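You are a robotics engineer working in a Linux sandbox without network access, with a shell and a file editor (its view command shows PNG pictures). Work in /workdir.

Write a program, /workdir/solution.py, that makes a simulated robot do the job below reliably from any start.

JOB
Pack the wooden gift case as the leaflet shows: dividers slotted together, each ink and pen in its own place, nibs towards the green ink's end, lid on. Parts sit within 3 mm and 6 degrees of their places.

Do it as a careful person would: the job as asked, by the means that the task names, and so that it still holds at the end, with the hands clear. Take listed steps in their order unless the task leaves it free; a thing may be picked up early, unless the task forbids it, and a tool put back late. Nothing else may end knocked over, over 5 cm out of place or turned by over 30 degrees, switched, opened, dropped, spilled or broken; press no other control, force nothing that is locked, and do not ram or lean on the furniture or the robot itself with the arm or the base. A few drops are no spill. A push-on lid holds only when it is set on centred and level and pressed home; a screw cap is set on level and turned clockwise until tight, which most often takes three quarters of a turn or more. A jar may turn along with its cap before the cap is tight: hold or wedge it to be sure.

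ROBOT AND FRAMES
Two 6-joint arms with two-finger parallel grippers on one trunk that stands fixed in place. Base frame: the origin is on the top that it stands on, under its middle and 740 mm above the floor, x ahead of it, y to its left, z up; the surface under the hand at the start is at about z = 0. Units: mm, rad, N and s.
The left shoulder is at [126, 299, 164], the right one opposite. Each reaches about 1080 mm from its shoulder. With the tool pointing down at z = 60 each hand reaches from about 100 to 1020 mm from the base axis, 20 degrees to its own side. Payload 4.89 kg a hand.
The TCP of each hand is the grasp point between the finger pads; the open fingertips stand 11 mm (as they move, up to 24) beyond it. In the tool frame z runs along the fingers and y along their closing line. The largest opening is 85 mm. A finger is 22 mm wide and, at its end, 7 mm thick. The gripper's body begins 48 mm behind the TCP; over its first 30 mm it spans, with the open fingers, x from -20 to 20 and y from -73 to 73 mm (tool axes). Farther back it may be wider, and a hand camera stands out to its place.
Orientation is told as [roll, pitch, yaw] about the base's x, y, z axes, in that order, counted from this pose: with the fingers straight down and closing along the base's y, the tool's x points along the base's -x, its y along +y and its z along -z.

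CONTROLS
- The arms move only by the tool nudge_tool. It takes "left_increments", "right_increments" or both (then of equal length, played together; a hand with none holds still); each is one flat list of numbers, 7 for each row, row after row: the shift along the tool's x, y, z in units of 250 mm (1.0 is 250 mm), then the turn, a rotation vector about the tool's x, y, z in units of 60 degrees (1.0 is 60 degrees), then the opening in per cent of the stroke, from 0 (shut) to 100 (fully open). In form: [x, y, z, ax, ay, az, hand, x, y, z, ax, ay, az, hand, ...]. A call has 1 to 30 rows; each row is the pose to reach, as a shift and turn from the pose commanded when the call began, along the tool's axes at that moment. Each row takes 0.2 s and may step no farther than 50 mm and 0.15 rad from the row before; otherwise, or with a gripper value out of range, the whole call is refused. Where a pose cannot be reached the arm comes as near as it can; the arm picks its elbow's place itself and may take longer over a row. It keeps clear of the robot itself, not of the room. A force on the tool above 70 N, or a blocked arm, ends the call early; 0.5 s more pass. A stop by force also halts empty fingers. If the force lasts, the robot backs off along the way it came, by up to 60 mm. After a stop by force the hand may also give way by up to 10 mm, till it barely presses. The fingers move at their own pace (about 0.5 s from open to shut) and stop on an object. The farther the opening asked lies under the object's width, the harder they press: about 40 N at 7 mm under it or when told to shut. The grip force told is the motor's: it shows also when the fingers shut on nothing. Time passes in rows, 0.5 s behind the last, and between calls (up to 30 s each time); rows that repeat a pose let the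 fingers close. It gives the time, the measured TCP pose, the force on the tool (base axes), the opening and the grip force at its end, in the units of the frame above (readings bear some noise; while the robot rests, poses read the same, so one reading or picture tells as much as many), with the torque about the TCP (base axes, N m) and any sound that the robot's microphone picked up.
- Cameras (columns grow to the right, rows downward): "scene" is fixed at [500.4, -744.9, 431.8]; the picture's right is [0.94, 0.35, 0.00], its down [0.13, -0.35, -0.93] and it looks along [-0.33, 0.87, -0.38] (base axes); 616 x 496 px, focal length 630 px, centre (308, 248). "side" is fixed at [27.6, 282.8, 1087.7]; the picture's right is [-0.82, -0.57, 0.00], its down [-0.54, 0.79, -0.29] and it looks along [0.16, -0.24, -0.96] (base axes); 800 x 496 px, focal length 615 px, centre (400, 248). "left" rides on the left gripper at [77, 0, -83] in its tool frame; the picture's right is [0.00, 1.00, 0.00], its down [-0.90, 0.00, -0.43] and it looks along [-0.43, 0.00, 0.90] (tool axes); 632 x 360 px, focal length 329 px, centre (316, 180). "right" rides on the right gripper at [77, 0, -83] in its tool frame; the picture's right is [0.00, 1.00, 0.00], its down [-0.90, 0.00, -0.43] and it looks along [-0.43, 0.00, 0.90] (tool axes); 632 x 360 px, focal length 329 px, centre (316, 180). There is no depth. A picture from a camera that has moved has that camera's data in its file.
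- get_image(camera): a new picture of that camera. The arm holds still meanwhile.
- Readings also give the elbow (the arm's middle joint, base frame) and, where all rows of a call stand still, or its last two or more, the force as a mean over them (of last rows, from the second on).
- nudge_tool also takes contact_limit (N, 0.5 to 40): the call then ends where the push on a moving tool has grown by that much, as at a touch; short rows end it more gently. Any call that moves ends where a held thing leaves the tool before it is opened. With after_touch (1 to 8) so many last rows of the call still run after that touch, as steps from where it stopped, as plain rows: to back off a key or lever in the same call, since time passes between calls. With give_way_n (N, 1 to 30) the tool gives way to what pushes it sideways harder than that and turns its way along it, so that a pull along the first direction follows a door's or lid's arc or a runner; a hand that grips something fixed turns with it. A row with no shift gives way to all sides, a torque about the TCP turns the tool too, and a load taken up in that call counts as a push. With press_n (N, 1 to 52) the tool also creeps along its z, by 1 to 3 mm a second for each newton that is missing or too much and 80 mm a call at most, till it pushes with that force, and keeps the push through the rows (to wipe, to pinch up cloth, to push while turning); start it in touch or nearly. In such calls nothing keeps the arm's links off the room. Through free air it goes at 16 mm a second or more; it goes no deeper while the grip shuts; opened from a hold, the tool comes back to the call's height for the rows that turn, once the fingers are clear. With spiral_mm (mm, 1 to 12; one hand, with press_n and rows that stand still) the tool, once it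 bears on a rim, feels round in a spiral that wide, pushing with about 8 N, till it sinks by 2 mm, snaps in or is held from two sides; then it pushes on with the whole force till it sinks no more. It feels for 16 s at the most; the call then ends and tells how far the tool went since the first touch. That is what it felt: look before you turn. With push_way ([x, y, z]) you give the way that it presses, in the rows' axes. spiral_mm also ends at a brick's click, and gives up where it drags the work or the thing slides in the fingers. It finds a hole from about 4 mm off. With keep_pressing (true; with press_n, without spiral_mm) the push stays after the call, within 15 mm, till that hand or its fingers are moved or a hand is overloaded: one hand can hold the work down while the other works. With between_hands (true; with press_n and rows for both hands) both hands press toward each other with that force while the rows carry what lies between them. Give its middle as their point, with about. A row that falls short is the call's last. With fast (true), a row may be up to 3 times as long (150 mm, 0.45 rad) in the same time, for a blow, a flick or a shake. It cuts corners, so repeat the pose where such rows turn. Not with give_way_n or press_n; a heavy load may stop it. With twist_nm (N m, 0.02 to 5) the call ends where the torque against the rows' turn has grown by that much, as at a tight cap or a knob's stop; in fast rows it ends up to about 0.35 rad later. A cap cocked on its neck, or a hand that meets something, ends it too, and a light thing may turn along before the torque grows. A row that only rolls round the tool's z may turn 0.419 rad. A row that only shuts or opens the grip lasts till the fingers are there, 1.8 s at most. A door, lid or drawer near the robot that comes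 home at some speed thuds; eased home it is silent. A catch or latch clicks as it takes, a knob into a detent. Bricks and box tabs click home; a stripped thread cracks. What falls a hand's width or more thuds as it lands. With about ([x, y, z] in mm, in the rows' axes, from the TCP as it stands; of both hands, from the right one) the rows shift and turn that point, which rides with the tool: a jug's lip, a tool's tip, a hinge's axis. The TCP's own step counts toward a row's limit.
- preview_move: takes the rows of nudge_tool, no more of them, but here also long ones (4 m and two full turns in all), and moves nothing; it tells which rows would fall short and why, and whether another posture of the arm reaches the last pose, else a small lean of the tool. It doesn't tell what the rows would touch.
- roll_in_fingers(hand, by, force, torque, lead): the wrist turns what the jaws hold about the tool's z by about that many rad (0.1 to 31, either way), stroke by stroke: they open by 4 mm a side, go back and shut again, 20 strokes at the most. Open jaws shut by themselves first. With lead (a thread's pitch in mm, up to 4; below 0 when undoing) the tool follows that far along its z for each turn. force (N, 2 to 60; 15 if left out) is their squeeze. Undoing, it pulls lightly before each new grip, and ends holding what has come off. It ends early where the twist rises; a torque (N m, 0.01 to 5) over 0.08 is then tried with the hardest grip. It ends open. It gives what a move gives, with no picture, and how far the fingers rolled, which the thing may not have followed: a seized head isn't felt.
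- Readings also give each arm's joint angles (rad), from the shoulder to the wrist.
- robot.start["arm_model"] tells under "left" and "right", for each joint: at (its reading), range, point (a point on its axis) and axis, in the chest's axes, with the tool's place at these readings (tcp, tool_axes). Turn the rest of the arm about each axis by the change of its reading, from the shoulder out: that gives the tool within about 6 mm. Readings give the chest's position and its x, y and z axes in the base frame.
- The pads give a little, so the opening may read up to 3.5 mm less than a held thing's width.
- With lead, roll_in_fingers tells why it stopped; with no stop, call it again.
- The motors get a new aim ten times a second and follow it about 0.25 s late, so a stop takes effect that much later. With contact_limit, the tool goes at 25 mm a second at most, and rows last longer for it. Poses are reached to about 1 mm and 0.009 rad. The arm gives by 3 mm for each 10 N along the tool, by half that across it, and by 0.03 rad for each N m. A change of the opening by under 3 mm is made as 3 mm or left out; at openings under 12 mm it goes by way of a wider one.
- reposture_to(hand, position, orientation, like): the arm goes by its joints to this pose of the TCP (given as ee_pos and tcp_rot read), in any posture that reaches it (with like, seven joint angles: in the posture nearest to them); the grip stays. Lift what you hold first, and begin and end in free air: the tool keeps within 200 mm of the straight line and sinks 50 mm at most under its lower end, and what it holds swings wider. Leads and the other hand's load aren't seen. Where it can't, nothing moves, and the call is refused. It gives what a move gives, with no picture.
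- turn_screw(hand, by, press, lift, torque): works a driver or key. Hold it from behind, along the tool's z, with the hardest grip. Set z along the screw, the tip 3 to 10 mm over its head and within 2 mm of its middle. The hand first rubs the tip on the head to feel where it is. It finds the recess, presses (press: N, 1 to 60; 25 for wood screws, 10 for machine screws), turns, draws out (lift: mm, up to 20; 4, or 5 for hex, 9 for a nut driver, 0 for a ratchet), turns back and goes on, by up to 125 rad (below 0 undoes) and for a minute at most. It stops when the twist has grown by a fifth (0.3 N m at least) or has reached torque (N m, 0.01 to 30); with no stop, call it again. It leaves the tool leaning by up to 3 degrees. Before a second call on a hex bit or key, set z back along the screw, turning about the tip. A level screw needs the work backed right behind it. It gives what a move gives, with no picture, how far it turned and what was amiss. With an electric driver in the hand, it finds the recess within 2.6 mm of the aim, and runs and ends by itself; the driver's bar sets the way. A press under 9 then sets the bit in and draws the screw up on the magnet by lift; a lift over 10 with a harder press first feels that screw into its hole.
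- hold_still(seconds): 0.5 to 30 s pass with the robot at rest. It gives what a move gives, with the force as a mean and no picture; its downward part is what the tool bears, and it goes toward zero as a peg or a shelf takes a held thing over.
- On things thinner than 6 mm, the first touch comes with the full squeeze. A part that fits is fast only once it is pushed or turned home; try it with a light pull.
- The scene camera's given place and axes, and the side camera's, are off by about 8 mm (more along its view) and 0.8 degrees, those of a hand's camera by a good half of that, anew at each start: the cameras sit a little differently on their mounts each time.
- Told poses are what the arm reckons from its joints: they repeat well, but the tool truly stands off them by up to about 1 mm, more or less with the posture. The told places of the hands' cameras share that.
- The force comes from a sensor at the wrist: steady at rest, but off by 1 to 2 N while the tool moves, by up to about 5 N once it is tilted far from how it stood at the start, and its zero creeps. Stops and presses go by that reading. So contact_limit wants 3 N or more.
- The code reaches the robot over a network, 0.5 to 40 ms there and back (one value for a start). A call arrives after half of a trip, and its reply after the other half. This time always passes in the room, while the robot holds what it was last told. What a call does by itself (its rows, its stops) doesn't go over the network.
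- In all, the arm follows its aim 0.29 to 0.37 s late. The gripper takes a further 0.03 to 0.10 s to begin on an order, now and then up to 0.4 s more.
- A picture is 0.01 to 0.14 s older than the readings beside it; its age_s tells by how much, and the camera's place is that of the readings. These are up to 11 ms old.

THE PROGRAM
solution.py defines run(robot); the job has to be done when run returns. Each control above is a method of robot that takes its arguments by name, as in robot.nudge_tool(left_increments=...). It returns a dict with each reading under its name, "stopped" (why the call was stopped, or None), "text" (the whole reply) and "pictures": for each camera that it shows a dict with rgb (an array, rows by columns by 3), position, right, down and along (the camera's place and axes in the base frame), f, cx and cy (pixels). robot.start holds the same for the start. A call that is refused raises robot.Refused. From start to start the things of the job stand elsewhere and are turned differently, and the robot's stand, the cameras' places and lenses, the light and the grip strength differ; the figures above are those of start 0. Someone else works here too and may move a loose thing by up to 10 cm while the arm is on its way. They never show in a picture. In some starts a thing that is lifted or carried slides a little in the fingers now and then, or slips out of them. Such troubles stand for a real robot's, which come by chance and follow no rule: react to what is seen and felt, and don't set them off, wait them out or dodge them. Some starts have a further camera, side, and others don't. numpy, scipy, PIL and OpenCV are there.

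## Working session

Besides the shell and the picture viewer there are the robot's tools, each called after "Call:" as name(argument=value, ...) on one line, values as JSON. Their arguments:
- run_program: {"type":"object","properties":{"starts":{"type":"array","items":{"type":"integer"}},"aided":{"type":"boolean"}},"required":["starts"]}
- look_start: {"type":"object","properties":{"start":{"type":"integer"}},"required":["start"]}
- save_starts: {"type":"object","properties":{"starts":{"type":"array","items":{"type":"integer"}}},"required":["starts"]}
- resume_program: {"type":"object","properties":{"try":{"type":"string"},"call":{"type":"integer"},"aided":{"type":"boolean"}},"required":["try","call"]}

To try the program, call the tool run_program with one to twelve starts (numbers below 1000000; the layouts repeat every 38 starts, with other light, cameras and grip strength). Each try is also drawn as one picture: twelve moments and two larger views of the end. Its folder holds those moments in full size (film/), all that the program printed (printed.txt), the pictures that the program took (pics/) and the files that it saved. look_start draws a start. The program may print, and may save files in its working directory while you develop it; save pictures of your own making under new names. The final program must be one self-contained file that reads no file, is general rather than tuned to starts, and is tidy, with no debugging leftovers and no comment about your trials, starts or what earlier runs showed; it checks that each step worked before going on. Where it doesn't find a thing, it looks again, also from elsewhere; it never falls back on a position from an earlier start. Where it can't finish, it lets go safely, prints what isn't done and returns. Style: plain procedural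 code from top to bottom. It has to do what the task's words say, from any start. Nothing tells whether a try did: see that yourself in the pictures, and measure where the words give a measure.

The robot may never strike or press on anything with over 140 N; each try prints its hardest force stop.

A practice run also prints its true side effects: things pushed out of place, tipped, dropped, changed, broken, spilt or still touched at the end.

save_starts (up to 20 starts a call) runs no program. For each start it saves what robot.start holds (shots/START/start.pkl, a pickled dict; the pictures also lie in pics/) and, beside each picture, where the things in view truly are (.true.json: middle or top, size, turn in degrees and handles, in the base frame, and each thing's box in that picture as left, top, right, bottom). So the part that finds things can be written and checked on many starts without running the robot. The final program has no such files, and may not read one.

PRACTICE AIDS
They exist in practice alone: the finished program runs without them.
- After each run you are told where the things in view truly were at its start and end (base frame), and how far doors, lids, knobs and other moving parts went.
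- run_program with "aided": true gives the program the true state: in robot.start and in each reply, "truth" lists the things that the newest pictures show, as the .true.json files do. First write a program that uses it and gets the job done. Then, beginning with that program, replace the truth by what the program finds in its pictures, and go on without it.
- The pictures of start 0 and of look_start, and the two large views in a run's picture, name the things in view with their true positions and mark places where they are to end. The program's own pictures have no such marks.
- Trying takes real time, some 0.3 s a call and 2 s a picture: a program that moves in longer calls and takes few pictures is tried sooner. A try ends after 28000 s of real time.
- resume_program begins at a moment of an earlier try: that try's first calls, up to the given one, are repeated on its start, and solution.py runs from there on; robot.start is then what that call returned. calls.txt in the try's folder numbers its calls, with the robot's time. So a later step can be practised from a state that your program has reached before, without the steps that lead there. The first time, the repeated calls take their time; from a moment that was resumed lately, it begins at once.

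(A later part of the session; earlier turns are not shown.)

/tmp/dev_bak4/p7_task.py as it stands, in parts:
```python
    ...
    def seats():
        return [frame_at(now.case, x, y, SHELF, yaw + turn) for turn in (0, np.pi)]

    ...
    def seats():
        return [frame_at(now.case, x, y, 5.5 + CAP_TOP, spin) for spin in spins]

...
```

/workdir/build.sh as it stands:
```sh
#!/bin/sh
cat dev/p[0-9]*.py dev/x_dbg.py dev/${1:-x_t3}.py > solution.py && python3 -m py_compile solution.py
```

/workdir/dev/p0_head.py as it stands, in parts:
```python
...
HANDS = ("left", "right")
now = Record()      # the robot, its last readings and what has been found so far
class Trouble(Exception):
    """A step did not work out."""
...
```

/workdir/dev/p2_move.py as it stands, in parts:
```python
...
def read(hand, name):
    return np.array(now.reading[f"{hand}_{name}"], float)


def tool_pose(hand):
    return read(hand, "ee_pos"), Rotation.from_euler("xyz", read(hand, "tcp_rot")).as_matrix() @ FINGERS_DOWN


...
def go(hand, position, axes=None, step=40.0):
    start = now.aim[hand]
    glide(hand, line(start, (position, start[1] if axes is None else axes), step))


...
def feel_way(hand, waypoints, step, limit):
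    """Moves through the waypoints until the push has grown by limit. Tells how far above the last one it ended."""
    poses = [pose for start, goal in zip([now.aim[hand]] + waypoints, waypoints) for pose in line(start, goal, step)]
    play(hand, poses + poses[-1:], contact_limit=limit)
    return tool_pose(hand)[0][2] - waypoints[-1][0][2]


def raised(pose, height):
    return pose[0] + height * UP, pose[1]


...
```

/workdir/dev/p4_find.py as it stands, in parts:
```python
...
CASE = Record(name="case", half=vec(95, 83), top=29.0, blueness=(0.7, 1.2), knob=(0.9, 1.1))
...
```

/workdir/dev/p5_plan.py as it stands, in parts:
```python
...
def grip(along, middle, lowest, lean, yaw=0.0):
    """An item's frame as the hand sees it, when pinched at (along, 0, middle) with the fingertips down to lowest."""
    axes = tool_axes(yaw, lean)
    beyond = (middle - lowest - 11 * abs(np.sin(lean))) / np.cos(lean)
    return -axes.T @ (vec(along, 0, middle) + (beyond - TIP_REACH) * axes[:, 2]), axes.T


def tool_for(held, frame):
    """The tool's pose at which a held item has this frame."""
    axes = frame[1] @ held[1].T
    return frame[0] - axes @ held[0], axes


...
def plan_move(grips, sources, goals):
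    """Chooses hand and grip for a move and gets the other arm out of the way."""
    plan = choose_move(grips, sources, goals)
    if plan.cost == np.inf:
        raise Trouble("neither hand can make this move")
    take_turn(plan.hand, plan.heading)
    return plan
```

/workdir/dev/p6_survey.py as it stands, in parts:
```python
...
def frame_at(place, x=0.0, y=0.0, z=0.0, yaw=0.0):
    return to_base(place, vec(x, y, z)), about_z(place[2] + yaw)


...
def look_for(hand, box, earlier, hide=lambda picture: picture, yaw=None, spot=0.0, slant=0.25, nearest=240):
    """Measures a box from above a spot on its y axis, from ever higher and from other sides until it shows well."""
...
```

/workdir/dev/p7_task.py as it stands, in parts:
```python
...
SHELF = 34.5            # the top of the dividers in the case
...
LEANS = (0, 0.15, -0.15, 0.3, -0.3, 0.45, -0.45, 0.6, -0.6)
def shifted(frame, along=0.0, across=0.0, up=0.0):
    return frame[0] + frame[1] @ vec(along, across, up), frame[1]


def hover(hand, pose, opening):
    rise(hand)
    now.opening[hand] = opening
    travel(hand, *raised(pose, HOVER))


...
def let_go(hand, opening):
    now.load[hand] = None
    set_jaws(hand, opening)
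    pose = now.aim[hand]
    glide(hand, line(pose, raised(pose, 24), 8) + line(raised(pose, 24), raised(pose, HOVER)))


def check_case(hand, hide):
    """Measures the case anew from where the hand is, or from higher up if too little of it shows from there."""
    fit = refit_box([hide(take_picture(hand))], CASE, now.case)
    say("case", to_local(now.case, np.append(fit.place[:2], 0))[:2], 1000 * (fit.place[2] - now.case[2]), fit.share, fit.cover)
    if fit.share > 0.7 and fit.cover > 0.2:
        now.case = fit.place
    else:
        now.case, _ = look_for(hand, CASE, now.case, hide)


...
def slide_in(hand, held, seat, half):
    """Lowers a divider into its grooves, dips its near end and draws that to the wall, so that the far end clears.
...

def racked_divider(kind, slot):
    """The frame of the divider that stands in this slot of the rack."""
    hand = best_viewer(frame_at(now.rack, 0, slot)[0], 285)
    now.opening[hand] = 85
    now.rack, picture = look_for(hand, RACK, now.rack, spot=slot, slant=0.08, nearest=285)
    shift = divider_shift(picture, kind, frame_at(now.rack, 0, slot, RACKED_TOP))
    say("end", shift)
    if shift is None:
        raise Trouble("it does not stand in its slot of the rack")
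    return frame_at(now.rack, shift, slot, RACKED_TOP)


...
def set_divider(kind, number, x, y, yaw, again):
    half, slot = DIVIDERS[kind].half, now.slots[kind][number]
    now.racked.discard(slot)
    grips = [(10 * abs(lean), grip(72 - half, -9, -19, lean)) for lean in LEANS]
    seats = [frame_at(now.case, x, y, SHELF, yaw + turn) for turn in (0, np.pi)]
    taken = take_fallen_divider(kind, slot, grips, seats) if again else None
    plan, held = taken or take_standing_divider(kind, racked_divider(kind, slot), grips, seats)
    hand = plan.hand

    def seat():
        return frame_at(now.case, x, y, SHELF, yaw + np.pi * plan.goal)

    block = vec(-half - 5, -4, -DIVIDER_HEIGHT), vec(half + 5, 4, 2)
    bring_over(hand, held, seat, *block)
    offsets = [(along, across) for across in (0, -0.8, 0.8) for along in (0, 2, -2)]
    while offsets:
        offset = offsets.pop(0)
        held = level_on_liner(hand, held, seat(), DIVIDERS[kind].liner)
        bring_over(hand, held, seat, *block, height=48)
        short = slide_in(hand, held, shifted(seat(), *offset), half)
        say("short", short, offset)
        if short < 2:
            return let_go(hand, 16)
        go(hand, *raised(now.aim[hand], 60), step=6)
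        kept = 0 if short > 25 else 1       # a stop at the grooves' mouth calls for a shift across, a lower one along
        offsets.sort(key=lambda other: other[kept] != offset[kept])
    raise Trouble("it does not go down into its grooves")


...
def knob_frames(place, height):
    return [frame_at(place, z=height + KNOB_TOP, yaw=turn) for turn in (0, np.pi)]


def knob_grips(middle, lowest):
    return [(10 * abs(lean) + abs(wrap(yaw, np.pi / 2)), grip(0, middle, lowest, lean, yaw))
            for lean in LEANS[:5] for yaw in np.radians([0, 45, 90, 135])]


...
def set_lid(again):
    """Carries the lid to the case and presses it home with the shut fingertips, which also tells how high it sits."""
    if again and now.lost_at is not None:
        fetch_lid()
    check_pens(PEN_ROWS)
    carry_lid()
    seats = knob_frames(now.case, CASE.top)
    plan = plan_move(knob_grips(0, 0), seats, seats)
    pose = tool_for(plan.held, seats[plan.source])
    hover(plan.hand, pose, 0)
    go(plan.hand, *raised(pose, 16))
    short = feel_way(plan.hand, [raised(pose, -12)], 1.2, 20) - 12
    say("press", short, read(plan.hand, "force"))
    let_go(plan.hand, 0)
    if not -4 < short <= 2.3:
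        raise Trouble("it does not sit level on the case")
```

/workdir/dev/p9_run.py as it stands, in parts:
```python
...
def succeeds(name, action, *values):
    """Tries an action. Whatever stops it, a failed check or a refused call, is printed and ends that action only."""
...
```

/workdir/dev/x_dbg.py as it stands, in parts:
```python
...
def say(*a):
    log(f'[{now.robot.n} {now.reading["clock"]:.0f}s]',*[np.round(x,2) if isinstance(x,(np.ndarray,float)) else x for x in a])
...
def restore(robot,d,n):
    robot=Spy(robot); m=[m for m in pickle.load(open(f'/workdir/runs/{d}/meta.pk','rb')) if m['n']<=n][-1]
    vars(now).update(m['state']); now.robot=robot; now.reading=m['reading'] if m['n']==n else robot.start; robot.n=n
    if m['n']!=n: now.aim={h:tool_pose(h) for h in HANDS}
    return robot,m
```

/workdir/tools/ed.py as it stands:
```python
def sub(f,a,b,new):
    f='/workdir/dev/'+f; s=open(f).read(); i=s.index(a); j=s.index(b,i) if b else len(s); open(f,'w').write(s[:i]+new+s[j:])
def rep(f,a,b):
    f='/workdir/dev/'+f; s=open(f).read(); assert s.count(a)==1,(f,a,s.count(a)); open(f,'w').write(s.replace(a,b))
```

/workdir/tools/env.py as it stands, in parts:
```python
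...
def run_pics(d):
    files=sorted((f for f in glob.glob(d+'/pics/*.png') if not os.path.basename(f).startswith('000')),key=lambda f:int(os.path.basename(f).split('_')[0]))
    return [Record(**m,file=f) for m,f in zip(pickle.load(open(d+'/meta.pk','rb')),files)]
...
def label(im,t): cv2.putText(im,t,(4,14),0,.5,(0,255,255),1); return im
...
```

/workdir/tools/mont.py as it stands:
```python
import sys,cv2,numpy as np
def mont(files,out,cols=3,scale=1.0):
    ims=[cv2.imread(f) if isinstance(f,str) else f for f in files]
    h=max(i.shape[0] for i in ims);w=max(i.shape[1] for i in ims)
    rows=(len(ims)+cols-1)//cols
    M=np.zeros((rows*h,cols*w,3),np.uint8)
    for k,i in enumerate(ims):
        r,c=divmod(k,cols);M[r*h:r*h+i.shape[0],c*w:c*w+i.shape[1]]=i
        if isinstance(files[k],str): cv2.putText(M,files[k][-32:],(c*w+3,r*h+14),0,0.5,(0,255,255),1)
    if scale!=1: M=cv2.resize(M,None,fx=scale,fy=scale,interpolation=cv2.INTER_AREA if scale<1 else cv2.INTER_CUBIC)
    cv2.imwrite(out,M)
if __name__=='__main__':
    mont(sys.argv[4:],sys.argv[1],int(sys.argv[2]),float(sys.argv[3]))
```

Call:
run_program(starts=[128,114,105,85], aided=true)

```text
start 128: the program ran to its end; ended at 519 s after 342 calls; force stops 0; side effects: none; picture: runs/050_start128/film.png
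truly, at the start (base frame, mm): wooden gift case middle [351.0, 171.0, 18.0], turned -69.0 degrees; long divider middle [365.0, 400.0, 19.0], turned -90.0 degrees; long divider middle [405.0, 400.0, 19.0], turned -90.0 degrees; notched divider middle [245.0, 400.0, 19.0], turned -90.0 degrees; notched divider middle [285.0, 400.0, 19.0], turned -90.0 degrees; notched divider middle [325.0, 400.0, 19.0], turned -90.0 degrees; small red ink bottle middle [305.0, -122.0, 26.0], turned -47.0 degrees; small orange ink bottle middle [385.0, -33.0, 26.0], turned 4.0 degrees; small yellow ink bottle middle [179.0, -9.0, 26.0], turned -77.0 degrees; small green ink bottle middle [256.0, -42.0, 26.0], turned -93.0 degrees; small teal ink bottle middle [298.0, -264.0, 26.0], turned 128.0 degrees; small blue ink bottle middle [80.0, -145.0, 26.0], turned 119.0 degrees; small purple ink bottle middle [281.0, -338.0, 26.0], turned 61.0 degrees; small pink ink bottle middle [194.0, 218.0, 26.0], turned -37.0 degrees; blue gift pen middle [468.0, 440.0, 23.0], turned -90.0 degrees; red gift pen middle [512.0, 440.0, 23.0], turned -90.0 degrees
truly, at the end (base frame, mm): wooden gift case middle [323.0, 170.0, 18.0], turned -70.0 degrees; long divider middle [353.0, 181.0, 20.0], turned 110.0 degrees; long divider middle [293.0, 159.0, 20.0], turned 110.0 degrees; notched divider middle [338.0, 129.0, 20.0], turned -160.0 degrees; notched divider middle [308.0, 212.0, 20.0], turned 20.0 degrees; notched divider middle [323.0, 170.0, 20.0], turned -160.0 degrees; small red ink bottle middle [305.0, -122.0, 26.0], turned -47.0 degrees; small orange ink bottle middle [385.0, -33.0, 26.0], turned 4.0 degrees; small yellow ink bottle middle [179.0, -9.0, 26.0], turned -77.0 degrees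; small green ink bottle middle [256.0, -42.0, 26.0], turned -93.0 degrees; small teal ink bottle middle [298.0, -264.0, 26.0], turned 128.0 degrees; small blue ink bottle middle [80.0, -145.0, 26.0], turned 119.0 degrees; small purple ink bottle middle [281.0, -338.0, 26.0], turned 61.0 degrees; small pink ink bottle middle [194.0, 218.0, 26.0], turned -37.0 degrees; blue gift pen middle [468.0, 440.0, 23.0], turned -90.0 degrees; red gift pen middle [512.0, 440.0, 23.0], turned -90.0 degrees
[0 0s] BIAS finding the things (-2.6, -1.1) [93 102s] BIAS long divider 1 (-2.8, 0) [117 138s] short 12.9 (0, 0) [129 159s] short 11.56 (2, 0) [141 180s] short 12.84 (-2, 0) [153 200s] short 12.96 (0, -0.8) [165 223s] short -1.22 (2, -0.8) [167 227s] BIAS long divider 2 (2.8, 0) [193 270s] short -0.31 (0, 0) [195 273s] BIAS notched divider 1 (2.4, 1.1) [220 311s] short 15.44 (0, 0) [232 331s] short 15.49 (2, 0) [244 354s] short 0.0 (-2, 0) [246 358s] BIAS notched divider 2 (0, 1.2) [270 395s] short 14.94 (0, 0) [282 415s] short 15.0 (2, 0) [292 430s] short 28.23 (-2, 0) [304 453s] short -1.3 (-2, -0.8) [306 457s] BIAS notched divider 3 (-2.6, -1.1) [340 515s] short -0.98 (0, 0)

start 114: the program ran to its end; ended at 420 s after 287 calls; force stops 0; side effects: none; picture: runs/050_start114/film.png
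truly, at the start (base frame, mm): wooden gift case middle [213.0, 96.0, 18.0], turned 64.0 degrees; long divider middle [315.0, 350.0, 19.0], turned -90.0 degrees; long divider middle [355.0, 350.0, 19.0], turned -90.0 degrees; notched divider middle [195.0, 350.0, 19.0], turned -90.0 degrees; notched divider middle [235.0, 350.0, 19.0], turned -90.0 degrees; notched divider middle [275.0, 350.0, 19.0], turned -90.0 degrees; small red ink bottle middle [172.0, -264.0, 26.0], turned -130.0 degrees; small orange ink bottle middle [224.0, -184.0, 26.0], turned -168.0 degrees; small yellow ink bottle middle [471.0, 11.0, 26.0], turned -37.0 degrees; small green ink bottle middle [430.0, 138.0, 26.0], turned 153.0 degrees; small teal ink bottle middle [38.0, -251.0, 26.0], turned -113.0 degrees; small blue ink bottle middle [236.0, -116.0, 26.0], turned 141.0 degrees; small purple ink bottle middle [122.0, -171.0, 26.0], turned 9.0 degrees; small pink ink bottle middle [156.0, -73.0, 26.0], turned 100.0 degrees; blue gift pen middle [418.0, 411.0, 23.0], turned -172.0 degrees; red gift pen middle [460.0, 387.0, 23.0], turned -88.0 degrees
truly, at the end (base frame, mm): wooden gift case middle [211.0, 106.0, 18.0], turned 64.0 degrees; long divider middle [240.0, 92.0, 20.0], turned 64.0 degrees; long divider middle [182.0, 120.0, 20.0], turned 64.0 degrees; notched divider middle [192.0, 66.0, 20.0], turned -26.0 degrees; notched divider middle [230.0, 145.0, 20.0], turned 154.0 degrees; notched divider middle [211.0, 106.0, 20.0], turned -26.0 degrees; small red ink bottle middle [172.0, -264.0, 26.0], turned -130.0 degrees; small orange ink bottle middle [224.0, -184.0, 26.0], turned -168.0 degrees; small yellow ink bottle middle [471.0, 11.0, 26.0], turned -37.0 degrees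; small green ink bottle middle [430.0, 138.0, 26.0], turned 153.0 degrees; small teal ink bottle middle [38.0, -251.0, 26.0], turned -113.0 degrees; small blue ink bottle middle [236.0, -116.0, 26.0], turned 141.0 degrees; small purple ink bottle middle [122.0, -171.0, 26.0], turned 9.0 degrees; small pink ink bottle middle [156.0, -73.0, 26.0], turned 100.0 degrees; blue gift pen middle [418.0, 411.0, 23.0], turned -172.0 degrees; red gift pen middle [460.0, 387.0, 23.0], turned -88.0 degrees
notched divider 3: it slipped out of the fingers
[0 0s] BIAS finding the things (2.4, 1.1) [93 100s] BIAS long divider 1 (2.8, 0) [119 140s] short -0.36 (0, 0) [121 144s] BIAS long divider 2 (-2.8, 0) [146 187s] short -1.42 (0, 0) [148 191s] BIAS notched divider 1 (0, 1.2) [172 226s] short -0.84 (0, 0) [174 231s] BIAS notched divider 2 (-2.6, -1.1) [209 288s] short -0.5 (0, 0) [211 292s] BIAS notched divider 3 (2.4, 1.1) [224 316s] TROUBLE notched divider 3 it slipped out of the fingers [259 372s] short 15.37 (0, 0) [271 392s] short 15.12 (2, 0) [285 416s] short -0.43 (-2, 0)

start 105: the program ran to its end; ended at 434 s after 292 calls; force stops 0; side effects: none; picture: runs/050_start105/film.png
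truly, at the start (base frame, mm): wooden gift case middle [331.0, 84.0, 18.0], turned -92.0 degrees; long divider middle [365.0, 300.0, 19.0], turned -90.0 degrees; long divider middle [405.0, 300.0, 19.0], turned -90.0 degrees; notched divider middle [245.0, 300.0, 19.0], turned -90.0 degrees; notched divider middle [285.0, 300.0, 19.0], turned -90.0 degrees; notched divider middle [325.0, 300.0, 19.0], turned -90.0 degrees; small red ink bottle middle [252.0, -163.0, 26.0], turned 6.0 degrees; small orange ink bottle middle [100.0, -159.0, 26.0], turned -112.0 degrees; small yellow ink bottle middle [486.0, -38.0, 26.0], turned -89.0 degrees; small green ink bottle middle [198.0, -227.0, 26.0], turned -150.0 degrees; small teal ink bottle middle [374.0, -121.0, 26.0], turned -46.0 degrees; small blue ink bottle middle [299.0, -359.0, 26.0], turned -57.0 degrees; small purple ink bottle middle [264.0, -431.0, 26.0], turned 175.0 degrees; small pink ink bottle middle [190.0, 132.0, 26.0], turned 168.0 degrees; blue gift pen middle [468.0, 340.0, 23.0], turned -90.0 degrees; red gift pen middle [512.0, 340.0, 23.0], turned -90.0 degrees
truly, at the end (base frame, mm): wooden gift case middle [323.0, 93.0, 18.0], turned -91.0 degrees; long divider middle [355.0, 93.0, 20.0], turned 89.0 degrees; long divider middle [291.0, 94.0, 20.0], turned 89.0 degrees; notched divider middle [322.0, 50.0, 20.0], turned 179.0 degrees; notched divider middle [324.0, 137.0, 20.0], turned -1.0 degrees; notched divider middle [323.0, 94.0, 20.0], turned 179.0 degrees; small red ink bottle middle [252.0, -163.0, 26.0], turned 6.0 degrees; small orange ink bottle middle [100.0, -159.0, 26.0], turned -112.0 degrees; small yellow ink bottle middle [486.0, -38.0, 26.0], turned -89.0 degrees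; small green ink bottle middle [198.0, -227.0, 26.0], turned -150.0 degrees; small teal ink bottle middle [374.0, -121.0, 26.0], turned -46.0 degrees; small blue ink bottle middle [299.0, -359.0, 26.0], turned -57.0 degrees; small purple ink bottle middle [264.0, -431.0, 26.0], turned 175.0 degrees; small pink ink bottle middle [190.0, 132.0, 26.0], turned 168.0 degrees; blue gift pen middle [468.0, 340.0, 23.0], turned -90.0 degrees; red gift pen middle [512.0, 340.0, 23.0], turned -90.0 degrees
[0 0s] BIAS finding the things (-2.8, 0) [93 102s] BIAS long divider 1 (2.4, 1.1) [117 140s] short -0.5 (0, 0) [119 144s] BIAS long divider 2 (-2.6, -1.1) [145 189s] short -1.65 (0, 0) [147 192s] BIAS notched divider 1 (0, 1.2) [174 236s] short -1.02 (0, 0) [176 240s] BIAS notched divider 2 (2.8, 0) [200 276s] short 15.38 (0, 0) [212 297s] short 15.43 (2, 0) [226 320s] short 15.01 (-2, 0) [238 342s] short 3.37 (0, -0.8) [252 364s] short 15.43 (2, -0.8) [264 387s] short -0.28 (-2, -0.8) [266 391s] BIAS notched divider 3 (-2.8, 0) [290 429s] short -1.43 (0, 0)

start 85: the program ran to its end; ended at 1739 s after 1112 calls; force stops 0; side effects: none; picture: runs/050_start85/film.png
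truly, at the start (base frame, mm): wooden gift case middle [422.0, 52.0, 18.0], turned -173.0 degrees; long divider middle [365.0, 300.0, 19.0], turned -90.0 degrees; long divider middle [405.0, 300.0, 19.0], turned -90.0 degrees; notched divider middle [245.0, 300.0, 19.0], turned -90.0 degrees; notched divider middle [285.0, 300.0, 19.0], turned -90.0 degrees; notched divider middle [325.0, 300.0, 19.0], turned -90.0 degrees; small red ink bottle middle [279.0, -258.0, 26.0], turned -90.0 degrees; small orange ink bottle middle [416.0, -185.0, 26.0], turned 61.0 degrees; small yellow ink bottle middle [159.0, 52.0, 26.0], turned -165.0 degrees; small green ink bottle middle [227.0, 59.0, 26.0], turned 44.0 degrees; small teal ink bottle middle [394.0, -104.0, 26.0], turned 172.0 degrees; small blue ink bottle middle [194.0, -326.0, 26.0], turned 103.0 degrees; small purple ink bottle middle [172.0, -157.0, 26.0], turned -59.0 degrees; small pink ink bottle middle [469.0, -82.0, 26.0], turned 92.0 degrees; blue gift pen middle [468.0, 340.0, 23.0], turned -90.0 degrees; red gift pen middle [511.0, 357.0, 23.0], turned -136.0 degrees
truly, at the end (base frame, mm): wooden gift case middle [462.0, 298.0, 46.0], turned -91.0 degrees; long divider middle [368.0, 300.0, 19.0], turned -90.0 degrees; long divider middle [429.0, 297.0, 53.0], turned -90.0 degrees; notched divider middle [245.0, 306.0, 19.0], turned -90.0 degrees; notched divider middle [285.0, 300.0, 19.0], turned -90.0 degrees; notched divider middle [401.0, 140.0, 2.0], turned 165.0 degrees; small red ink bottle middle [279.0, -258.0, 26.0], turned -90.0 degrees; small orange ink bottle middle [416.0, -185.0, 26.0], turned 61.0 degrees; small yellow ink bottle middle [159.0, 52.0, 26.0], turned -165.0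 degrees; small green ink bottle middle [227.0, 59.0, 26.0], turned 44.0 degrees; small teal ink bottle middle [394.0, -104.0, 26.0], turned 172.0 degrees; small blue ink bottle middle [194.0, -326.0, 26.0], turned 103.0 degrees; small purple ink bottle middle [172.0, -157.0, 26.0], turned -59.0 degrees; small pink ink bottle middle [469.0, -82.0, 26.0], turned 92.0 degrees; blue gift pen middle [468.0, 340.0, 23.0], turned -64.0 degrees; red gift pen middle [512.0, 362.0, 23.0], turned 84.0 degrees
rack [313 430s] TROUBLE long divider 2 it does not stand in its slot of the rack [336 464s] TROUBLE long divider 2 the divider rack is not where it was [359 502s] TROUBLE long divider 2 the divider rack is not where it was [378 528s] TROUBLE long divider 2 it does not stand in its slot of the rack [401 564s] TROUBLE long divider 2 the divider rack is not where it was [416 587s] TROUBLE long divider 2 the fingers met something on their way down [431 615s] TROUBLE long divider 2 it does not stand in its slot of the rack [431 615s] FAILED long divider 2 [431 615s] BIAS notched divider 1 (-2.8, 0) [438 624s] TROUBLE notched divider 1 the fingers met something on their way down [473 671s] TROUBLE notched divider 1 the case is not where it was [515 743s] TROUBLE notched divider 1 the case is not where it was [557 815s] TROUBLE notched divider 1 the case is not where it was [585 874s] TROUBLE notched divider 1 it slipped out of the fingers [596 886s] TROUBLE notched divider 1 it lies where the fingers have no room [608 913s] TROUBLE notched divider 1 it does not stand in its slot of the rack [621 935s] TROUBLE notched divider 1 it does not stand in its slot of the rack [621 935s] FAILED notched divider 1 [621 935s] BIAS notched divider 2 (0, 1.2) [624 937s] TROUBLE notched divider 2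 it does not stand in its slot of the rack [659 986s] TROUBLE notched divider 2 the case is not where it was [675 1011s] TROUBLE notched divider 2 it lies where the fingers have no room [711 1070s] TROUBLE notched divider 2 the case is not where it was [750 1130s] TROUBLE notched divider 2 the case is not where it was [788 1188s] TROUBLE notched divider 2 the case is not where it was [804 1212s] TROUBLE notched divider 2 it lies where the fingers have no room [840 1275s] TROUBLE notched divider 2 the case is not where it was [840 1275s] FAILED notched divider 2 [840 1275s] BIAS notched divider 3 (2.4, 1.1) [858 1306s] TROUBLE notched divider 3 it slipped out of the fingers [893 1361s] TROUBLE notched divider 3 the case is not where it was [934 1432s] TROUBLE notched divider 3 the case is not where it was [975 1503s] TROUBLE notched divider 3 the case is not where it was [1016 1575s] TROUBLE notched divider 3 the case is not where it was [1055 1640s] TROUBLE notched divider 3 the case is not where it was [1095 1708s] TROUBLE notched divider 3 the case is not where it was [1112 1739s] TROUBLE notched divider 3 it lies where the fingers have no room [1112 1739s] FAILED notched divider 3
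```

```bash
cd /workdir && grep -v PREVIEW runs/050_start85/log.txt | sed -n 1,95p | cut -c1-190
```

```text
[0 0s] BIAS finding the things (2.4, 1.1)
[89 96s] [1.16 1.16 0.81 0.82 0.83]
[92 98s] DONE finding the things
[92 98s] BIAS long divider 1 (-2.6, -1.1)
[95 100s] ends 0.36 0.66
[95 100s] end 0.1
[95 100s] long left 1.2 0.36 0.0
[104 114s] case [-0.1   0.03] 1.17 0.9 0.66
[108 120s] touch -0.1
[111 122s] case [-0.27 -0.19] 0.08 0.89 0.5
[113 125s] short 27.6 (0, 0)
[118 135s] touch -0.6
[121 136s] case [-0.02 -0.13] -0.74 0.89 0.5
[123 140s] short 28.54 (0, -0.8)
[128 150s] touch 0.6
[131 151s] case [ 0.2  -0.58] 0.82 0.91 0.51
[133 155s] short 26.54 (0, 0.8)
[138 165s] touch -0.4
[141 166s] case [-0.22  0.28] -2.76 0.89 0.5
[144 172s] wall -2.9
  SLID #145 long divider [ 0.5  0.5 -1.9] tilt 6 z 46 w 4.0
[145 176s] short 6.5 (2, 0)
[150 186s] touch -6.0
[150 186s] TROUBLE long divider 1 the divider did not touch the liner
[150 186s] STEP long divider 1
  SLID #154 long divider [-0.5 -0.1 -4.5] tilt 6 z 74 w 4.0
  SLID #155 long divider [ -0.1   0.  -13.1] tilt 6 z 61 w 4.0
[168 214s] truth [([1.0, -37.0, 19.0], 0, 15), ([1.0, -73.0, 61.0], 0, 6)]
[168 214s] standing 0.2 [417.68 288.1    1.52] 41.0
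[168 214s] lying 0.49
[171 224s] ends 0.05 -0.1
[171 224s] end None
[171 224s] TROUBLE long divider 1 it does not stand in its slot of the rack
[171 224s] STEP long divider 1
[181 235s] truth [([1.0, -54.0, 19.0], 1, 15), ([2.0, -90.0, 61.0], 1, 6)]
[181 235s] standing 0.24 [402.5  293.49   1.54] 41.0
[181 235s] lying 0.47
[190 248s] ends 0.07 -0.09
[190 248s] end None
[190 248s] TROUBLE long divider 1 it does not stand in its slot of the rack
[190 248s] STEP long divider 1
[200 260s] truth [([1.0, -53.0, 19.0], 0, 15), ([2.0, -89.0, 61.0], 0, 6)]
[200 260s] standing 0.2 [417.24 303.12   1.53] 33.0
[200 260s] lying 0.48
[203 270s] ends 0.08 -0.04
[203 270s] end None
[203 270s] TROUBLE long divider 1 it does not stand in its slot of the rack
[203 270s] STEP long divider 1
[213 282s] truth [([0.0, -63.0, 19.0], 0, 15), ([-0.0, -99.0, 61.0], 0, 6)]
[213 282s] standing 0.21 [365.42 307.17   1.59] 41.0
[213 282s] lying 0.43
[216 292s] ends 0.0 0.03
[216 292s] end None
[216 292s] TROUBLE long divider 1 it does not stand in its slot of the rack
[216 292s] STEP long divider 1
[227 309s] truth [([1.0, -62.0, 19.0], 0, 15), ([1.0, -98.0, 61.0], 0, 6)]
[227 309s] standing 0.21 [412.73 302.75   1.54] 33.0
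[227 309s] lying 0.49
[239 328s] ends 0.01 0.13
[239 328s] end None
[239 328s] TROUBLE long divider 1 it does not stand in its slot of the rack
[239 328s] STEP long divider 1
[249 339s] truth [([1.0, -37.0, 19.0], 0, 15), ([1.0, -73.0, 61.0], 0, 6)]
[249 339s] standing 0.21 [340.58 247.17   1.46] 33.0
[249 339s] lying 0.44
[262 360s] TROUBLE long divider 1 the divider rack is not where it was
[262 360s] STEP long divider 1
[273 378s] truth [([1.0, -37.0, 19.0], 0, 15), ([1.0, -73.0, 61.0], 0, 6)]
[273 378s] standing 0.25 [513.02 294.89   1.59] 41.0
[273 378s] lying 0.4
[285 396s] TROUBLE long divider 1 the divider rack is not where it was
[285 396s] FAILED long divider 1
[285 396s] BIAS long divider 2 (2.8, 0)
[294 403s] ends 0.0 -0.68
[294 403s] end None
[294 403s] TROUBLE long divider 2 it does not stand in its slot of the rack
[294 403s] STEP long divider 2
[304 415s] truth [([1.0, -37.0, 19.0], 0, 15), ([1.0, -73.0, 61.0], 0, 6)]
[304 415s] standing 0.23 [348.33 303.58   1.57] 41.0
[304 415s] lying 0.43
[313 430s] ends 0.0 -0.77
[313 430s] end None
[313 430s] TROUBLE long divider 2 it does not stand in its slot of the rack
[313 430s] STEP long divider 2
[323 442s] truth [([1.0, -37.0, 19.0], 0, 15), ([1.0, -73.0, 61.0], 0, 6)]
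[323 442s] standing 0.23 [351.58 294.36   1.59] 41.0
[323 442s] lying 0.47
[336 464s] TROUBLE long divider 2 the divider rack is not where it was
[336 464s] STEP long divider 2
[347 482s] truth [([1.0, -37.0, 19.0], 0, 15), ([1.0, -73.0, 61.0], 0, 6)]
[347 482s] standing 0.26 [348.58 294.31   1.59] 41.0
[347 482s] lying 0.35
[359 502s] TROUBLE long divider 2 the divider rack is not where it was
[359 502s] STEP long divider 2
[369 514s] truth [([1.0, -37.0, 19.0], 0, 15), ([1.0, -73.0, 61.0], 0, 6)]
```

```bash
cd /workdir && sed -n 1,400p runs/050_start85/calls.txt | awk '$2>160 && $2<215' | tr '\n' ';' && ls runs/050_start85/film runs/050_start85/pics | head -70 | tr '\n' ' ' && python3 - <<'EOF'
import sys; sys.path.insert(0,'/workdir/tools')
exec(open('/workdir/tools/env.py').read())
M=run_pics('/workdir/runs/050_start85')
ims=[]
for m in M:
    if 138<=m.n<=170:
        print(m.n,m.tag,[(k['name'][:8],k['centre'],k['yaw'],k['tilt']) for k in m.truth if 'case' in k['name'] or 'long' in k['name']])
        ims.append(label(cv2.imread(m.file),str(m.n)))
ims=ims[:6]
while len(ims)%3: ims.append(ims[0]*0)
cv2.imwrite('view/a.png',np.vstack([np.hstack(ims[i:i+3]) for i in range(0,len(ims),3)]))
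EOF
```

```text
137 163.2 s nudge_tool;138 164.8 s nudge_tool;139 164.9 s preview_move;140 166.3 s nudge_tool;141 166.3 s get_image;142 167.6 s nudge_tool;143 170.4 s nudge_tool;144 172.2 s nudge_tool;145 176.2 s nudge_tool;146 179.3 s nudge_tool;147 179.3 s preview_move;148 180.7 s nudge_tool;149 184.6 s nudge_tool;150 186.2 s nudge_tool;151 187.6 s nudge_tool;152 187.6 s preview_move;153 190.9 s nudge_tool;154 192.3 s nudge_tool;155 194.8 s nudge_tool;156 196.2 s nudge_tool;157 198.5 s nudge_tool;158 198.5 s preview_move;159 200.2 s nudge_tool;160 200.2 s get_image;161 200.2 s preview_move;162 205.3 s nudge_tool;163 208.3 s nudge_tool;164 208.3 s get_image;165 208.4 s preview_move;166 213.4 s nudge_tool;167 214.2 s nudge_tool;168 214.3 s get_image;runs/050_start85/film: 00_0s.png 01_51s.png 02_104s.png 03_170s.png 04_275s.png 05_430s.png 06_595s.png 07_777s.png 08_964s.png 09_1192s.png 10_1473s.png 11_1739s.png  runs/050_start85/pics: 000_left.json 000_left.png 000_right.json 000_right.png 000_scene.json 000_scene.png 000_side.json 000_side.png 007_right.json 007_right.png 010_right.json 010_right.png 013_right.json 013_right.png 017_right.json 017_right.png 020_right.json 020_right.png 026_left.json 026_left.png 030_left.json 030_left.png 033_left.json 033_left.png 036_left.json 036_left.png 040_left.json 040_left.png 044_left.json 044_left.png 047_left.json 047_left.png 051_left.json 051_left.png 054_left.json 054_left.png 057_left.json 057_left.png 061_left.json 061_left.png 064_left.json 064_left.png 072_right.json 072_right.png 075_right.json 075_right.png 079_right.json 079_right.png 082_right.json 082_right.png 086_right.json 086_right.png 089_right.json 089_right.png 092_right.json 141 set_divider [('wooden g', [422.0, 51.0, 18.0], -173.0, 0), ('long div', [365.0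, 300.0, 19.0], -90.0, 0), ('long div', [419.0, 82.0, 68.0], -173.0, 0)]
160 set_divider [('wooden g', [430.0, 300.0, 48.0], -90.0, 2), ('long div', [362.0, 300.0, 19.0], -90.0, 15), ('long div', [398.0, 300.0, 61.0], -90.0, 6)]
164 set_divider [('wooden g', [430.0, 300.0, 48.0], -90.0, 2), ('long div', [362.0, 300.0, 19.0], -90.0, 15), ('long div', [398.0, 300.0, 61.0], -90.0, 6)]
168 set_divider [('wooden g', [430.0, 300.0, 48.0], -90.0, 2), ('long div', [362.0, 300.0, 19.0], -90.0, 15), ('long div', [398.0, 300.0, 61.0], -90.0, 6)]
```

View /workdir/view/a.png

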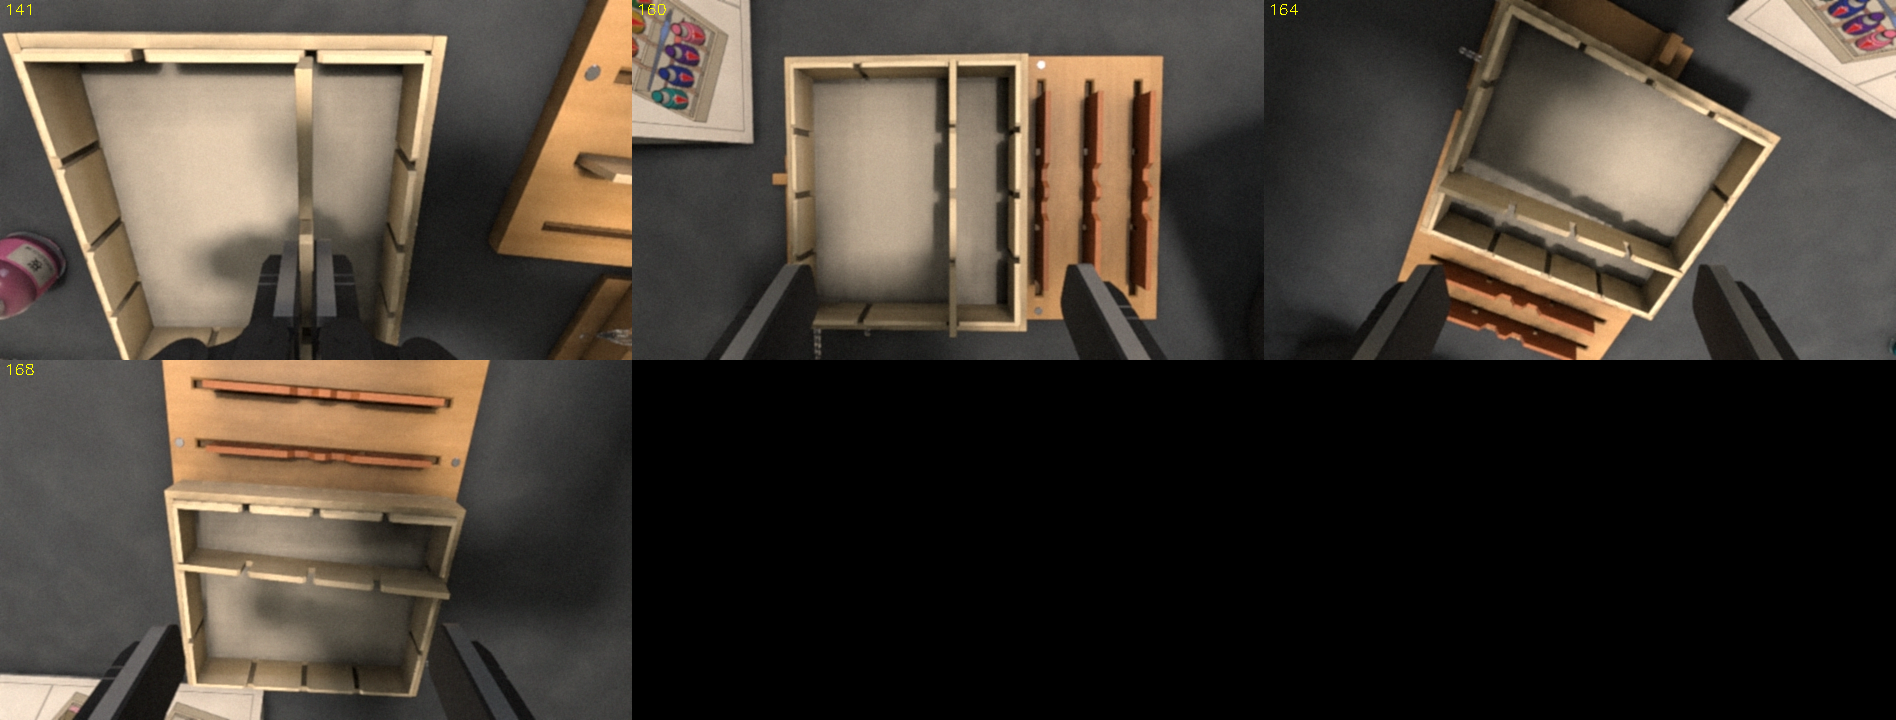

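```bash
cd /workdir && cp dev/x_h.py dev/x_bias.py && cat > dev/x_h.py <<'EOF'
def run(robot):
    robot,m=restore(robot,'050_start85',141); hand='left'; now.reading=robot.start; now.aim={h:tool_pose(h) for h in HANDS}
    print('hover force',m['reading']['left_force'],m['reading']['left_moment'])
    def truth():
        robot.get_image(camera='left')
        return [(k['centre'],k['tilt'],k['foot_top_z']) for k in robot.last if 'case' in k['name'] or 'long' in k['name'] and abs(k['centre'][1]-300)>50]
    def show(t): print(t,tool_pose(hand)[0].round(1),read(hand,'force'),read(hand,'moment'),truth())
    show('stuck'); start=now.aim[hand]
    go(hand,*raised(start,6),step=3); show('up 6')
    go(hand,*raised(start,30),step=6); show('up 30')
    now.reading=robot.hold_still(seconds=0.6); show('still')
    feel_way(hand,[raised(start,-9)],2,12); show('12N')
    feel_way(hand,[raised(start,-16)],1.3,25); show('25N')
    feel_way(hand,[raised(start,-18)],1.3,35); show('35N')
EOF
./build.sh x_h
```

```text
(no output)
```

Call:
resume_program(try="050_start85", call=145, aided=true)

```text
start 85: the program ran to its end; ended at 190 s after 13 calls; force stops 0; side effects: gift long2 is still touched; gift long2 does not stay where it was left; picture: runs/051_start85/film.png
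truly, at the start (base frame, mm): wooden gift case middle [422.0, 52.0, 18.0], turned -173.0 degrees; long divider middle [365.0, 300.0, 19.0], turned -90.0 degrees; long divider middle [405.0, 300.0, 19.0], turned -90.0 degrees; notched divider middle [245.0, 300.0, 19.0], turned -90.0 degrees; notched divider middle [285.0, 300.0, 19.0], turned -90.0 degrees; notched divider middle [325.0, 300.0, 19.0], turned -90.0 degrees; small red ink bottle middle [279.0, -258.0, 26.0], turned -90.0 degrees; small orange ink bottle middle [416.0, -185.0, 26.0], turned 61.0 degrees; small yellow ink bottle middle [159.0, 52.0, 26.0], turned -165.0 degrees; small green ink bottle middle [227.0, 59.0, 26.0], turned 44.0 degrees; small teal ink bottle middle [394.0, -104.0, 26.0], turned 172.0 degrees; small blue ink bottle middle [194.0, -326.0, 26.0], turned 103.0 degrees; small purple ink bottle middle [172.0, -157.0, 26.0], turned -59.0 degrees; small pink ink bottle middle [469.0, -82.0, 26.0], turned 92.0 degrees; blue gift pen middle [468.0, 340.0, 23.0], turned -90.0 degrees; red gift pen middle [511.0, 357.0, 23.0], turned -136.0 degrees
truly, at the end (base frame, mm): wooden gift case middle [419.0, 49.0, 18.0], turned -174.0 degrees; long divider middle [365.0, 300.0, 19.0], turned -90.0 degrees; long divider middle [416.0, 80.0, 28.0], turned -174.0 degrees; notched divider middle [245.0, 300.0, 19.0], turned -90.0 degrees; notched divider middle [285.0, 300.0, 19.0], turned -90.0 degrees; notched divider middle [325.0, 300.0, 19.0], turned -90.0 degrees; small red ink bottle middle [279.0, -258.0, 26.0], turned -90.0 degrees; small orange ink bottle middle [416.0, -185.0, 26.0], turned 61.0 degrees; small yellow ink bottle middle [159.0, 52.0, 26.0], turned -165.0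 degrees; small green ink bottle middle [227.0, 59.0, 26.0], turned 44.0 degrees; small teal ink bottle middle [394.0, -104.0, 26.0], turned 172.0 degrees; small blue ink bottle middle [194.0, -326.0, 26.0], turned 103.0 degrees; small purple ink bottle middle [172.0, -157.0, 26.0], turned -59.0 degrees; small pink ink bottle middle [469.0, -82.0, 26.0], turned 92.0 degrees; blue gift pen middle [468.0, 340.0, 23.0], turned -90.0 degrees; red gift pen middle [511.0, 357.0, 23.0], turned -136.0 degrees
hover force [-0.4, 0.5, -0.1] [-0.05, -0.03, -0.02]
stuck [397.4  79.   46.2] [-0.1  0.2  1. ] [-0.03 -0.14 -0.01] [([419.0, 49.0, 18.0], 0, [0.0, 35.0]), ([415.0, 81.0, 29.0], 6, [6.0, 53.0])]
up 6 [397.2  79.1  51.5] [-0.6 -0.1 -1.6] [ 0.07 -0.05 -0.02] [([419.0, 50.0, 21.0], 2, [0.0, 43.0]), ([415.0, 81.0, 35.0], 6, [11.0, 58.0])]
up 30 [397.3  79.2  76.3] [-0.2  0.1 -1.5] [ 0.05  0.01 -0.03] [([419.0, 50.0, 46.0], 3, [25.0, 67.0]), ([415.0, 81.0, 60.0], 6, [36.0, 83.0])]
still [397.2  79.3  75.9] [-0.2 -0.2 -1.4] [ 0.08 -0.01 -0.01] [([419.0, 50.0, 46.0], 2, [25.0, 67.0]), ([415.0, 81.0, 59.0], 6, [36.0, 82.0])]
12N [397.5  78.3  45.8] [-0.3 -0.2  0.4] [ 0.03 -0.01  0.  ] [([419.0, 49.0, 18.0], 0, [0.0, 35.0]), ([416.0, 80.0, 29.0], 5, [6.0, 52.0])]
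25N [398.3  78.3  36. ] [-0.6  1.8 15.1] [ 0.12 -0.02  0.  ] [([419.0, 49.0, 18.0], 0, [0.0, 35.0]), ([416.0, 80.0, 29.0], 5, [6.0, 51.0])]
35N [398.4  78.3  33.3] [-0.2  1.3 13. ] [ 0.07 -0.14  0.  ] [([419.0, 49.0, 18.0], 0, [0.0, 35.0]), ([416.0, 80.0, 28.0], 5, [6.0, 51.0])]
```

```bash
cd /workdir && python3 - <<'EOF'
import sys; sys.path.insert(0,'tools')
from ed import rep
rep('p7_task.py','''def check_case(hand, hide):''','''def press_on(frames, grips):
    """Presses a thing down with the shut fingertips. Tells whether it then sits at the height of its frame."""
    plan = plan_move(grips, frames, frames)
    pose = tool_for(plan.held, frames[plan.source])
    hover(plan.hand, pose, 0)
    go(plan.hand, *raised(pose, 26))
    short = feel_way(plan.hand, [raised(pose, -12)], 1.2, 20) - 12
    say("press", short, read(plan.hand, "force"))
    let_go(plan.hand, 0)
    return -4 < short <= 2.3


def borne_weight(hand):
    now.reading = now.robot.hold_still(seconds=0.6)
    return -read(hand, "force")[2]


def check_case(hand, hide):''')
rep('p7_task.py','''    plan = plan_move(knob_grips(0, 0), seats, seats)
    pose = tool_for(plan.held, seats[plan.source])
    hover(plan.hand, pose, 0)
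    go(plan.hand, *raised(pose, 16))
    short = feel_way(plan.hand, [raised(pose, -12)], 1.2, 20) - 12
    say("press", short, read(plan.hand, "force"))
    let_go(plan.hand, 0)
    if not -4 < short <= 2.3:
''','''    if not press_on(seats, knob_grips(0, 0)):
''')
rep('p7_task.py','''    seats = knob_frames(now.case, CASE.top)
    if not press_on(seats, knob_grips(0, 0)):
''','''    if not press_on(knob_frames(now.case, CASE.top), knob_grips(0, 0)):
''')
rep('p7_task.py','''def racked_divider(kind, slot):''','''def press_wedged_divider(hand, stuck, seat, half):
    """A divider that is wedged askew lifts the case with it. Sets both down and presses the divider's ends home."""
    feel_way(hand, [raised(stuck, -4)], 2, 6)
    let_go(hand, 16)
    grips = [(10 * abs(lean), grip(0, 0, 0, lean, yaw)) for lean in LEANS[:5] for yaw in (0, np.pi)]
    for _ in range(3):
        if all([press_on([shifted(seat, end * (half - 22))], grips) for end in (1, -1)]):
            return
    raise Trouble("it is wedged in its grooves")


def racked_divider(kind, slot):''')
rep('p7_task.py','''for along in (0, 2, -2)]''','''for along in (0, -2, 2)]''')
rep('p7_task.py','''        short = slide_in(hand, held, shifted(seat(), *offset), half)
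''','''        weight = borne_weight(hand)
        short = slide_in(hand, held, shifted(seat(), *offset), half)
''')
rep('p7_task.py','''        go(hand, *raised(now.aim[hand], 60), step=6)
        kept''','''        stuck = now.aim[hand]
        go(hand, *raised(stuck, 40), step=6)
        say("weight", borne_weight(hand) - weight)
        if borne_weight(hand) > weight + 0.8:
            return press_wedged_divider(hand, stuck, seat(), half)
        go(hand, *raised(stuck, 60))
        kept''')
EOF
cat > dev/x_h.py <<'EOF'
def run(robot):
    robot,m=restore(robot,'050_start85',141); hand='left'; now.reading=robot.start; now.aim={h:tool_pose(h) for h in HANDS}; robot.n=145
    weight=-m['reading']['left_force'][2]
    stuck=now.aim[hand]
    go(hand,*raised(stuck,40),step=6); print('weight',borne_weight(hand)-weight)
    seat=frame_at(now.case,0,32,SHELF,0)
    if seat[1][0,0]<0: seat=frame_at(now.case,0,32,SHELF,np.pi)
    print(seat[0])
    succeeds('wedge',press_wedged_divider,hand,stuck,seat,89.5)
    look_for(hand,CASE,now.case)
    print([(k['centre'],k['tilt'],k['foot_top_z']) for k in robot.last if 'case' in k['name'] or 'long' in k['name']])
    print(''.join(l for l in open('log.txt') if 'press' in l or 'SLID' in l))
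EOF
./build.sh x_h; sed -n '/^def set_divider/,/^def divider_balls/p' dev/p7_task.py
```

```text
def set_divider(kind, number, x, y, yaw, again):
    half, slot = DIVIDERS[kind].half, now.slots[kind][number]
    now.racked.discard(slot)
    grips = [(10 * abs(lean), grip(72 - half, -9, -19, lean)) for lean in LEANS]
    seats = [frame_at(now.case, x, y, SHELF, yaw + turn) for turn in (0, np.pi)]
    taken = take_fallen_divider(kind, slot, grips, seats) if again else None
    plan, held = taken or take_standing_divider(kind, racked_divider(kind, slot), grips, seats)
    hand = plan.hand

    def seat():
        return frame_at(now.case, x, y, SHELF, yaw + np.pi * plan.goal)

    block = vec(-half - 5, -4, -DIVIDER_HEIGHT), vec(half + 5, 4, 2)
    bring_over(hand, held, seat, *block)
    offsets = [(along, across) for across in (0, -0.8, 0.8) for along in (0, -2, 2)]
    while offsets:
        offset = offsets.pop(0)
        held = level_on_liner(hand, held, seat(), DIVIDERS[kind].liner)
        bring_over(hand, held, seat, *block, height=48)
        weight = borne_weight(hand)
        short = slide_in(hand, held, shifted(seat(), *offset), half)
        say("short", short, offset)
        if short < 2:
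            return let_go(hand, 16)
        stuck = now.aim[hand]
        go(hand, *raised(stuck, 40), step=6)
        say("weight", borne_weight(hand) - weight)
        if borne_weight(hand) > weight + 0.8:
            return press_wedged_divider(hand, stuck, seat(), half)
        go(hand, *raised(stuck, 60))
        kept = 0 if short > 25 else 1       # a stop at the grooves' mouth calls for a shift across, a lower one along
        offsets.sort(key=lambda other: other[kept] != offset[kept])
    raise Trouble("it does not go down into its grooves")


def divider_balls(kind):
```

Call:
resume_program(try="050_start85", call=145, aided=true)

```text
start 85: the program ran to its end; ended at 218 s after 22 calls; force stops 0; side effects: none; picture: runs/052_start85/film.png
truly, at the start (base frame, mm): wooden gift case middle [422.0, 52.0, 18.0], turned -173.0 degrees; long divider middle [365.0, 300.0, 19.0], turned -90.0 degrees; long divider middle [405.0, 300.0, 19.0], turned -90.0 degrees; notched divider middle [245.0, 300.0, 19.0], turned -90.0 degrees; notched divider middle [285.0, 300.0, 19.0], turned -90.0 degrees; notched divider middle [325.0, 300.0, 19.0], turned -90.0 degrees; small red ink bottle middle [279.0, -258.0, 26.0], turned -90.0 degrees; small orange ink bottle middle [416.0, -185.0, 26.0], turned 61.0 degrees; small yellow ink bottle middle [159.0, 52.0, 26.0], turned -165.0 degrees; small green ink bottle middle [227.0, 59.0, 26.0], turned 44.0 degrees; small teal ink bottle middle [394.0, -104.0, 26.0], turned 172.0 degrees; small blue ink bottle middle [194.0, -326.0, 26.0], turned 103.0 degrees; small purple ink bottle middle [172.0, -157.0, 26.0], turned -59.0 degrees; small pink ink bottle middle [469.0, -82.0, 26.0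], turned 92.0 degrees; blue gift pen middle [468.0, 340.0, 23.0], turned -90.0 degrees; red gift pen middle [511.0, 357.0, 23.0], turned -136.0 degrees
truly, at the end (base frame, mm): wooden gift case middle [420.0, 49.0, 18.0], turned -174.0 degrees; long divider middle [365.0, 300.0, 19.0], turned -90.0 degrees; long divider middle [416.0, 81.0, 20.0], turned -174.0 degrees; notched divider middle [245.0, 300.0, 19.0], turned -90.0 degrees; notched divider middle [285.0, 300.0, 19.0], turned -90.0 degrees; notched divider middle [325.0, 300.0, 19.0], turned -90.0 degrees; small red ink bottle middle [279.0, -258.0, 26.0], turned -90.0 degrees; small orange ink bottle middle [416.0, -185.0, 26.0], turned 61.0 degrees; small yellow ink bottle middle [159.0, 52.0, 26.0], turned -165.0 degrees; small green ink bottle middle [227.0, 59.0, 26.0], turned 44.0 degrees; small teal ink bottle middle [394.0, -104.0, 26.0], turned 172.0 degrees; small blue ink bottle middle [194.0, -326.0, 26.0], turned 103.0 degrees; small purple ink bottle middle [172.0, -157.0, 26.0], turned -59.0 degrees; small pink ink bottle middle [469.0, -82.0, 26.0], turned 92.0 degrees; blue gift pen middle [468.0, 340.0, 23.0], turned -90.0 degrees; red gift pen middle [511.0, 357.0, 23.0], turned -136.0 degrees
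weight 1.5
[418.73306332  82.23492335  34.5       ]
[([420.0, 49.0, 18.0], 0, [0.0, 35.0]), ([365.0, 300.0, 19.0], 0, [4.0, 33.0]), ([416.0, 81.0, 20.0], 0, [5.0, 34.0])]
[155 199s] press -0.8 [-0.6 -0.3  1.7]
[162 213s] press -0.9 [-0.3 -0.8  1.8]
```

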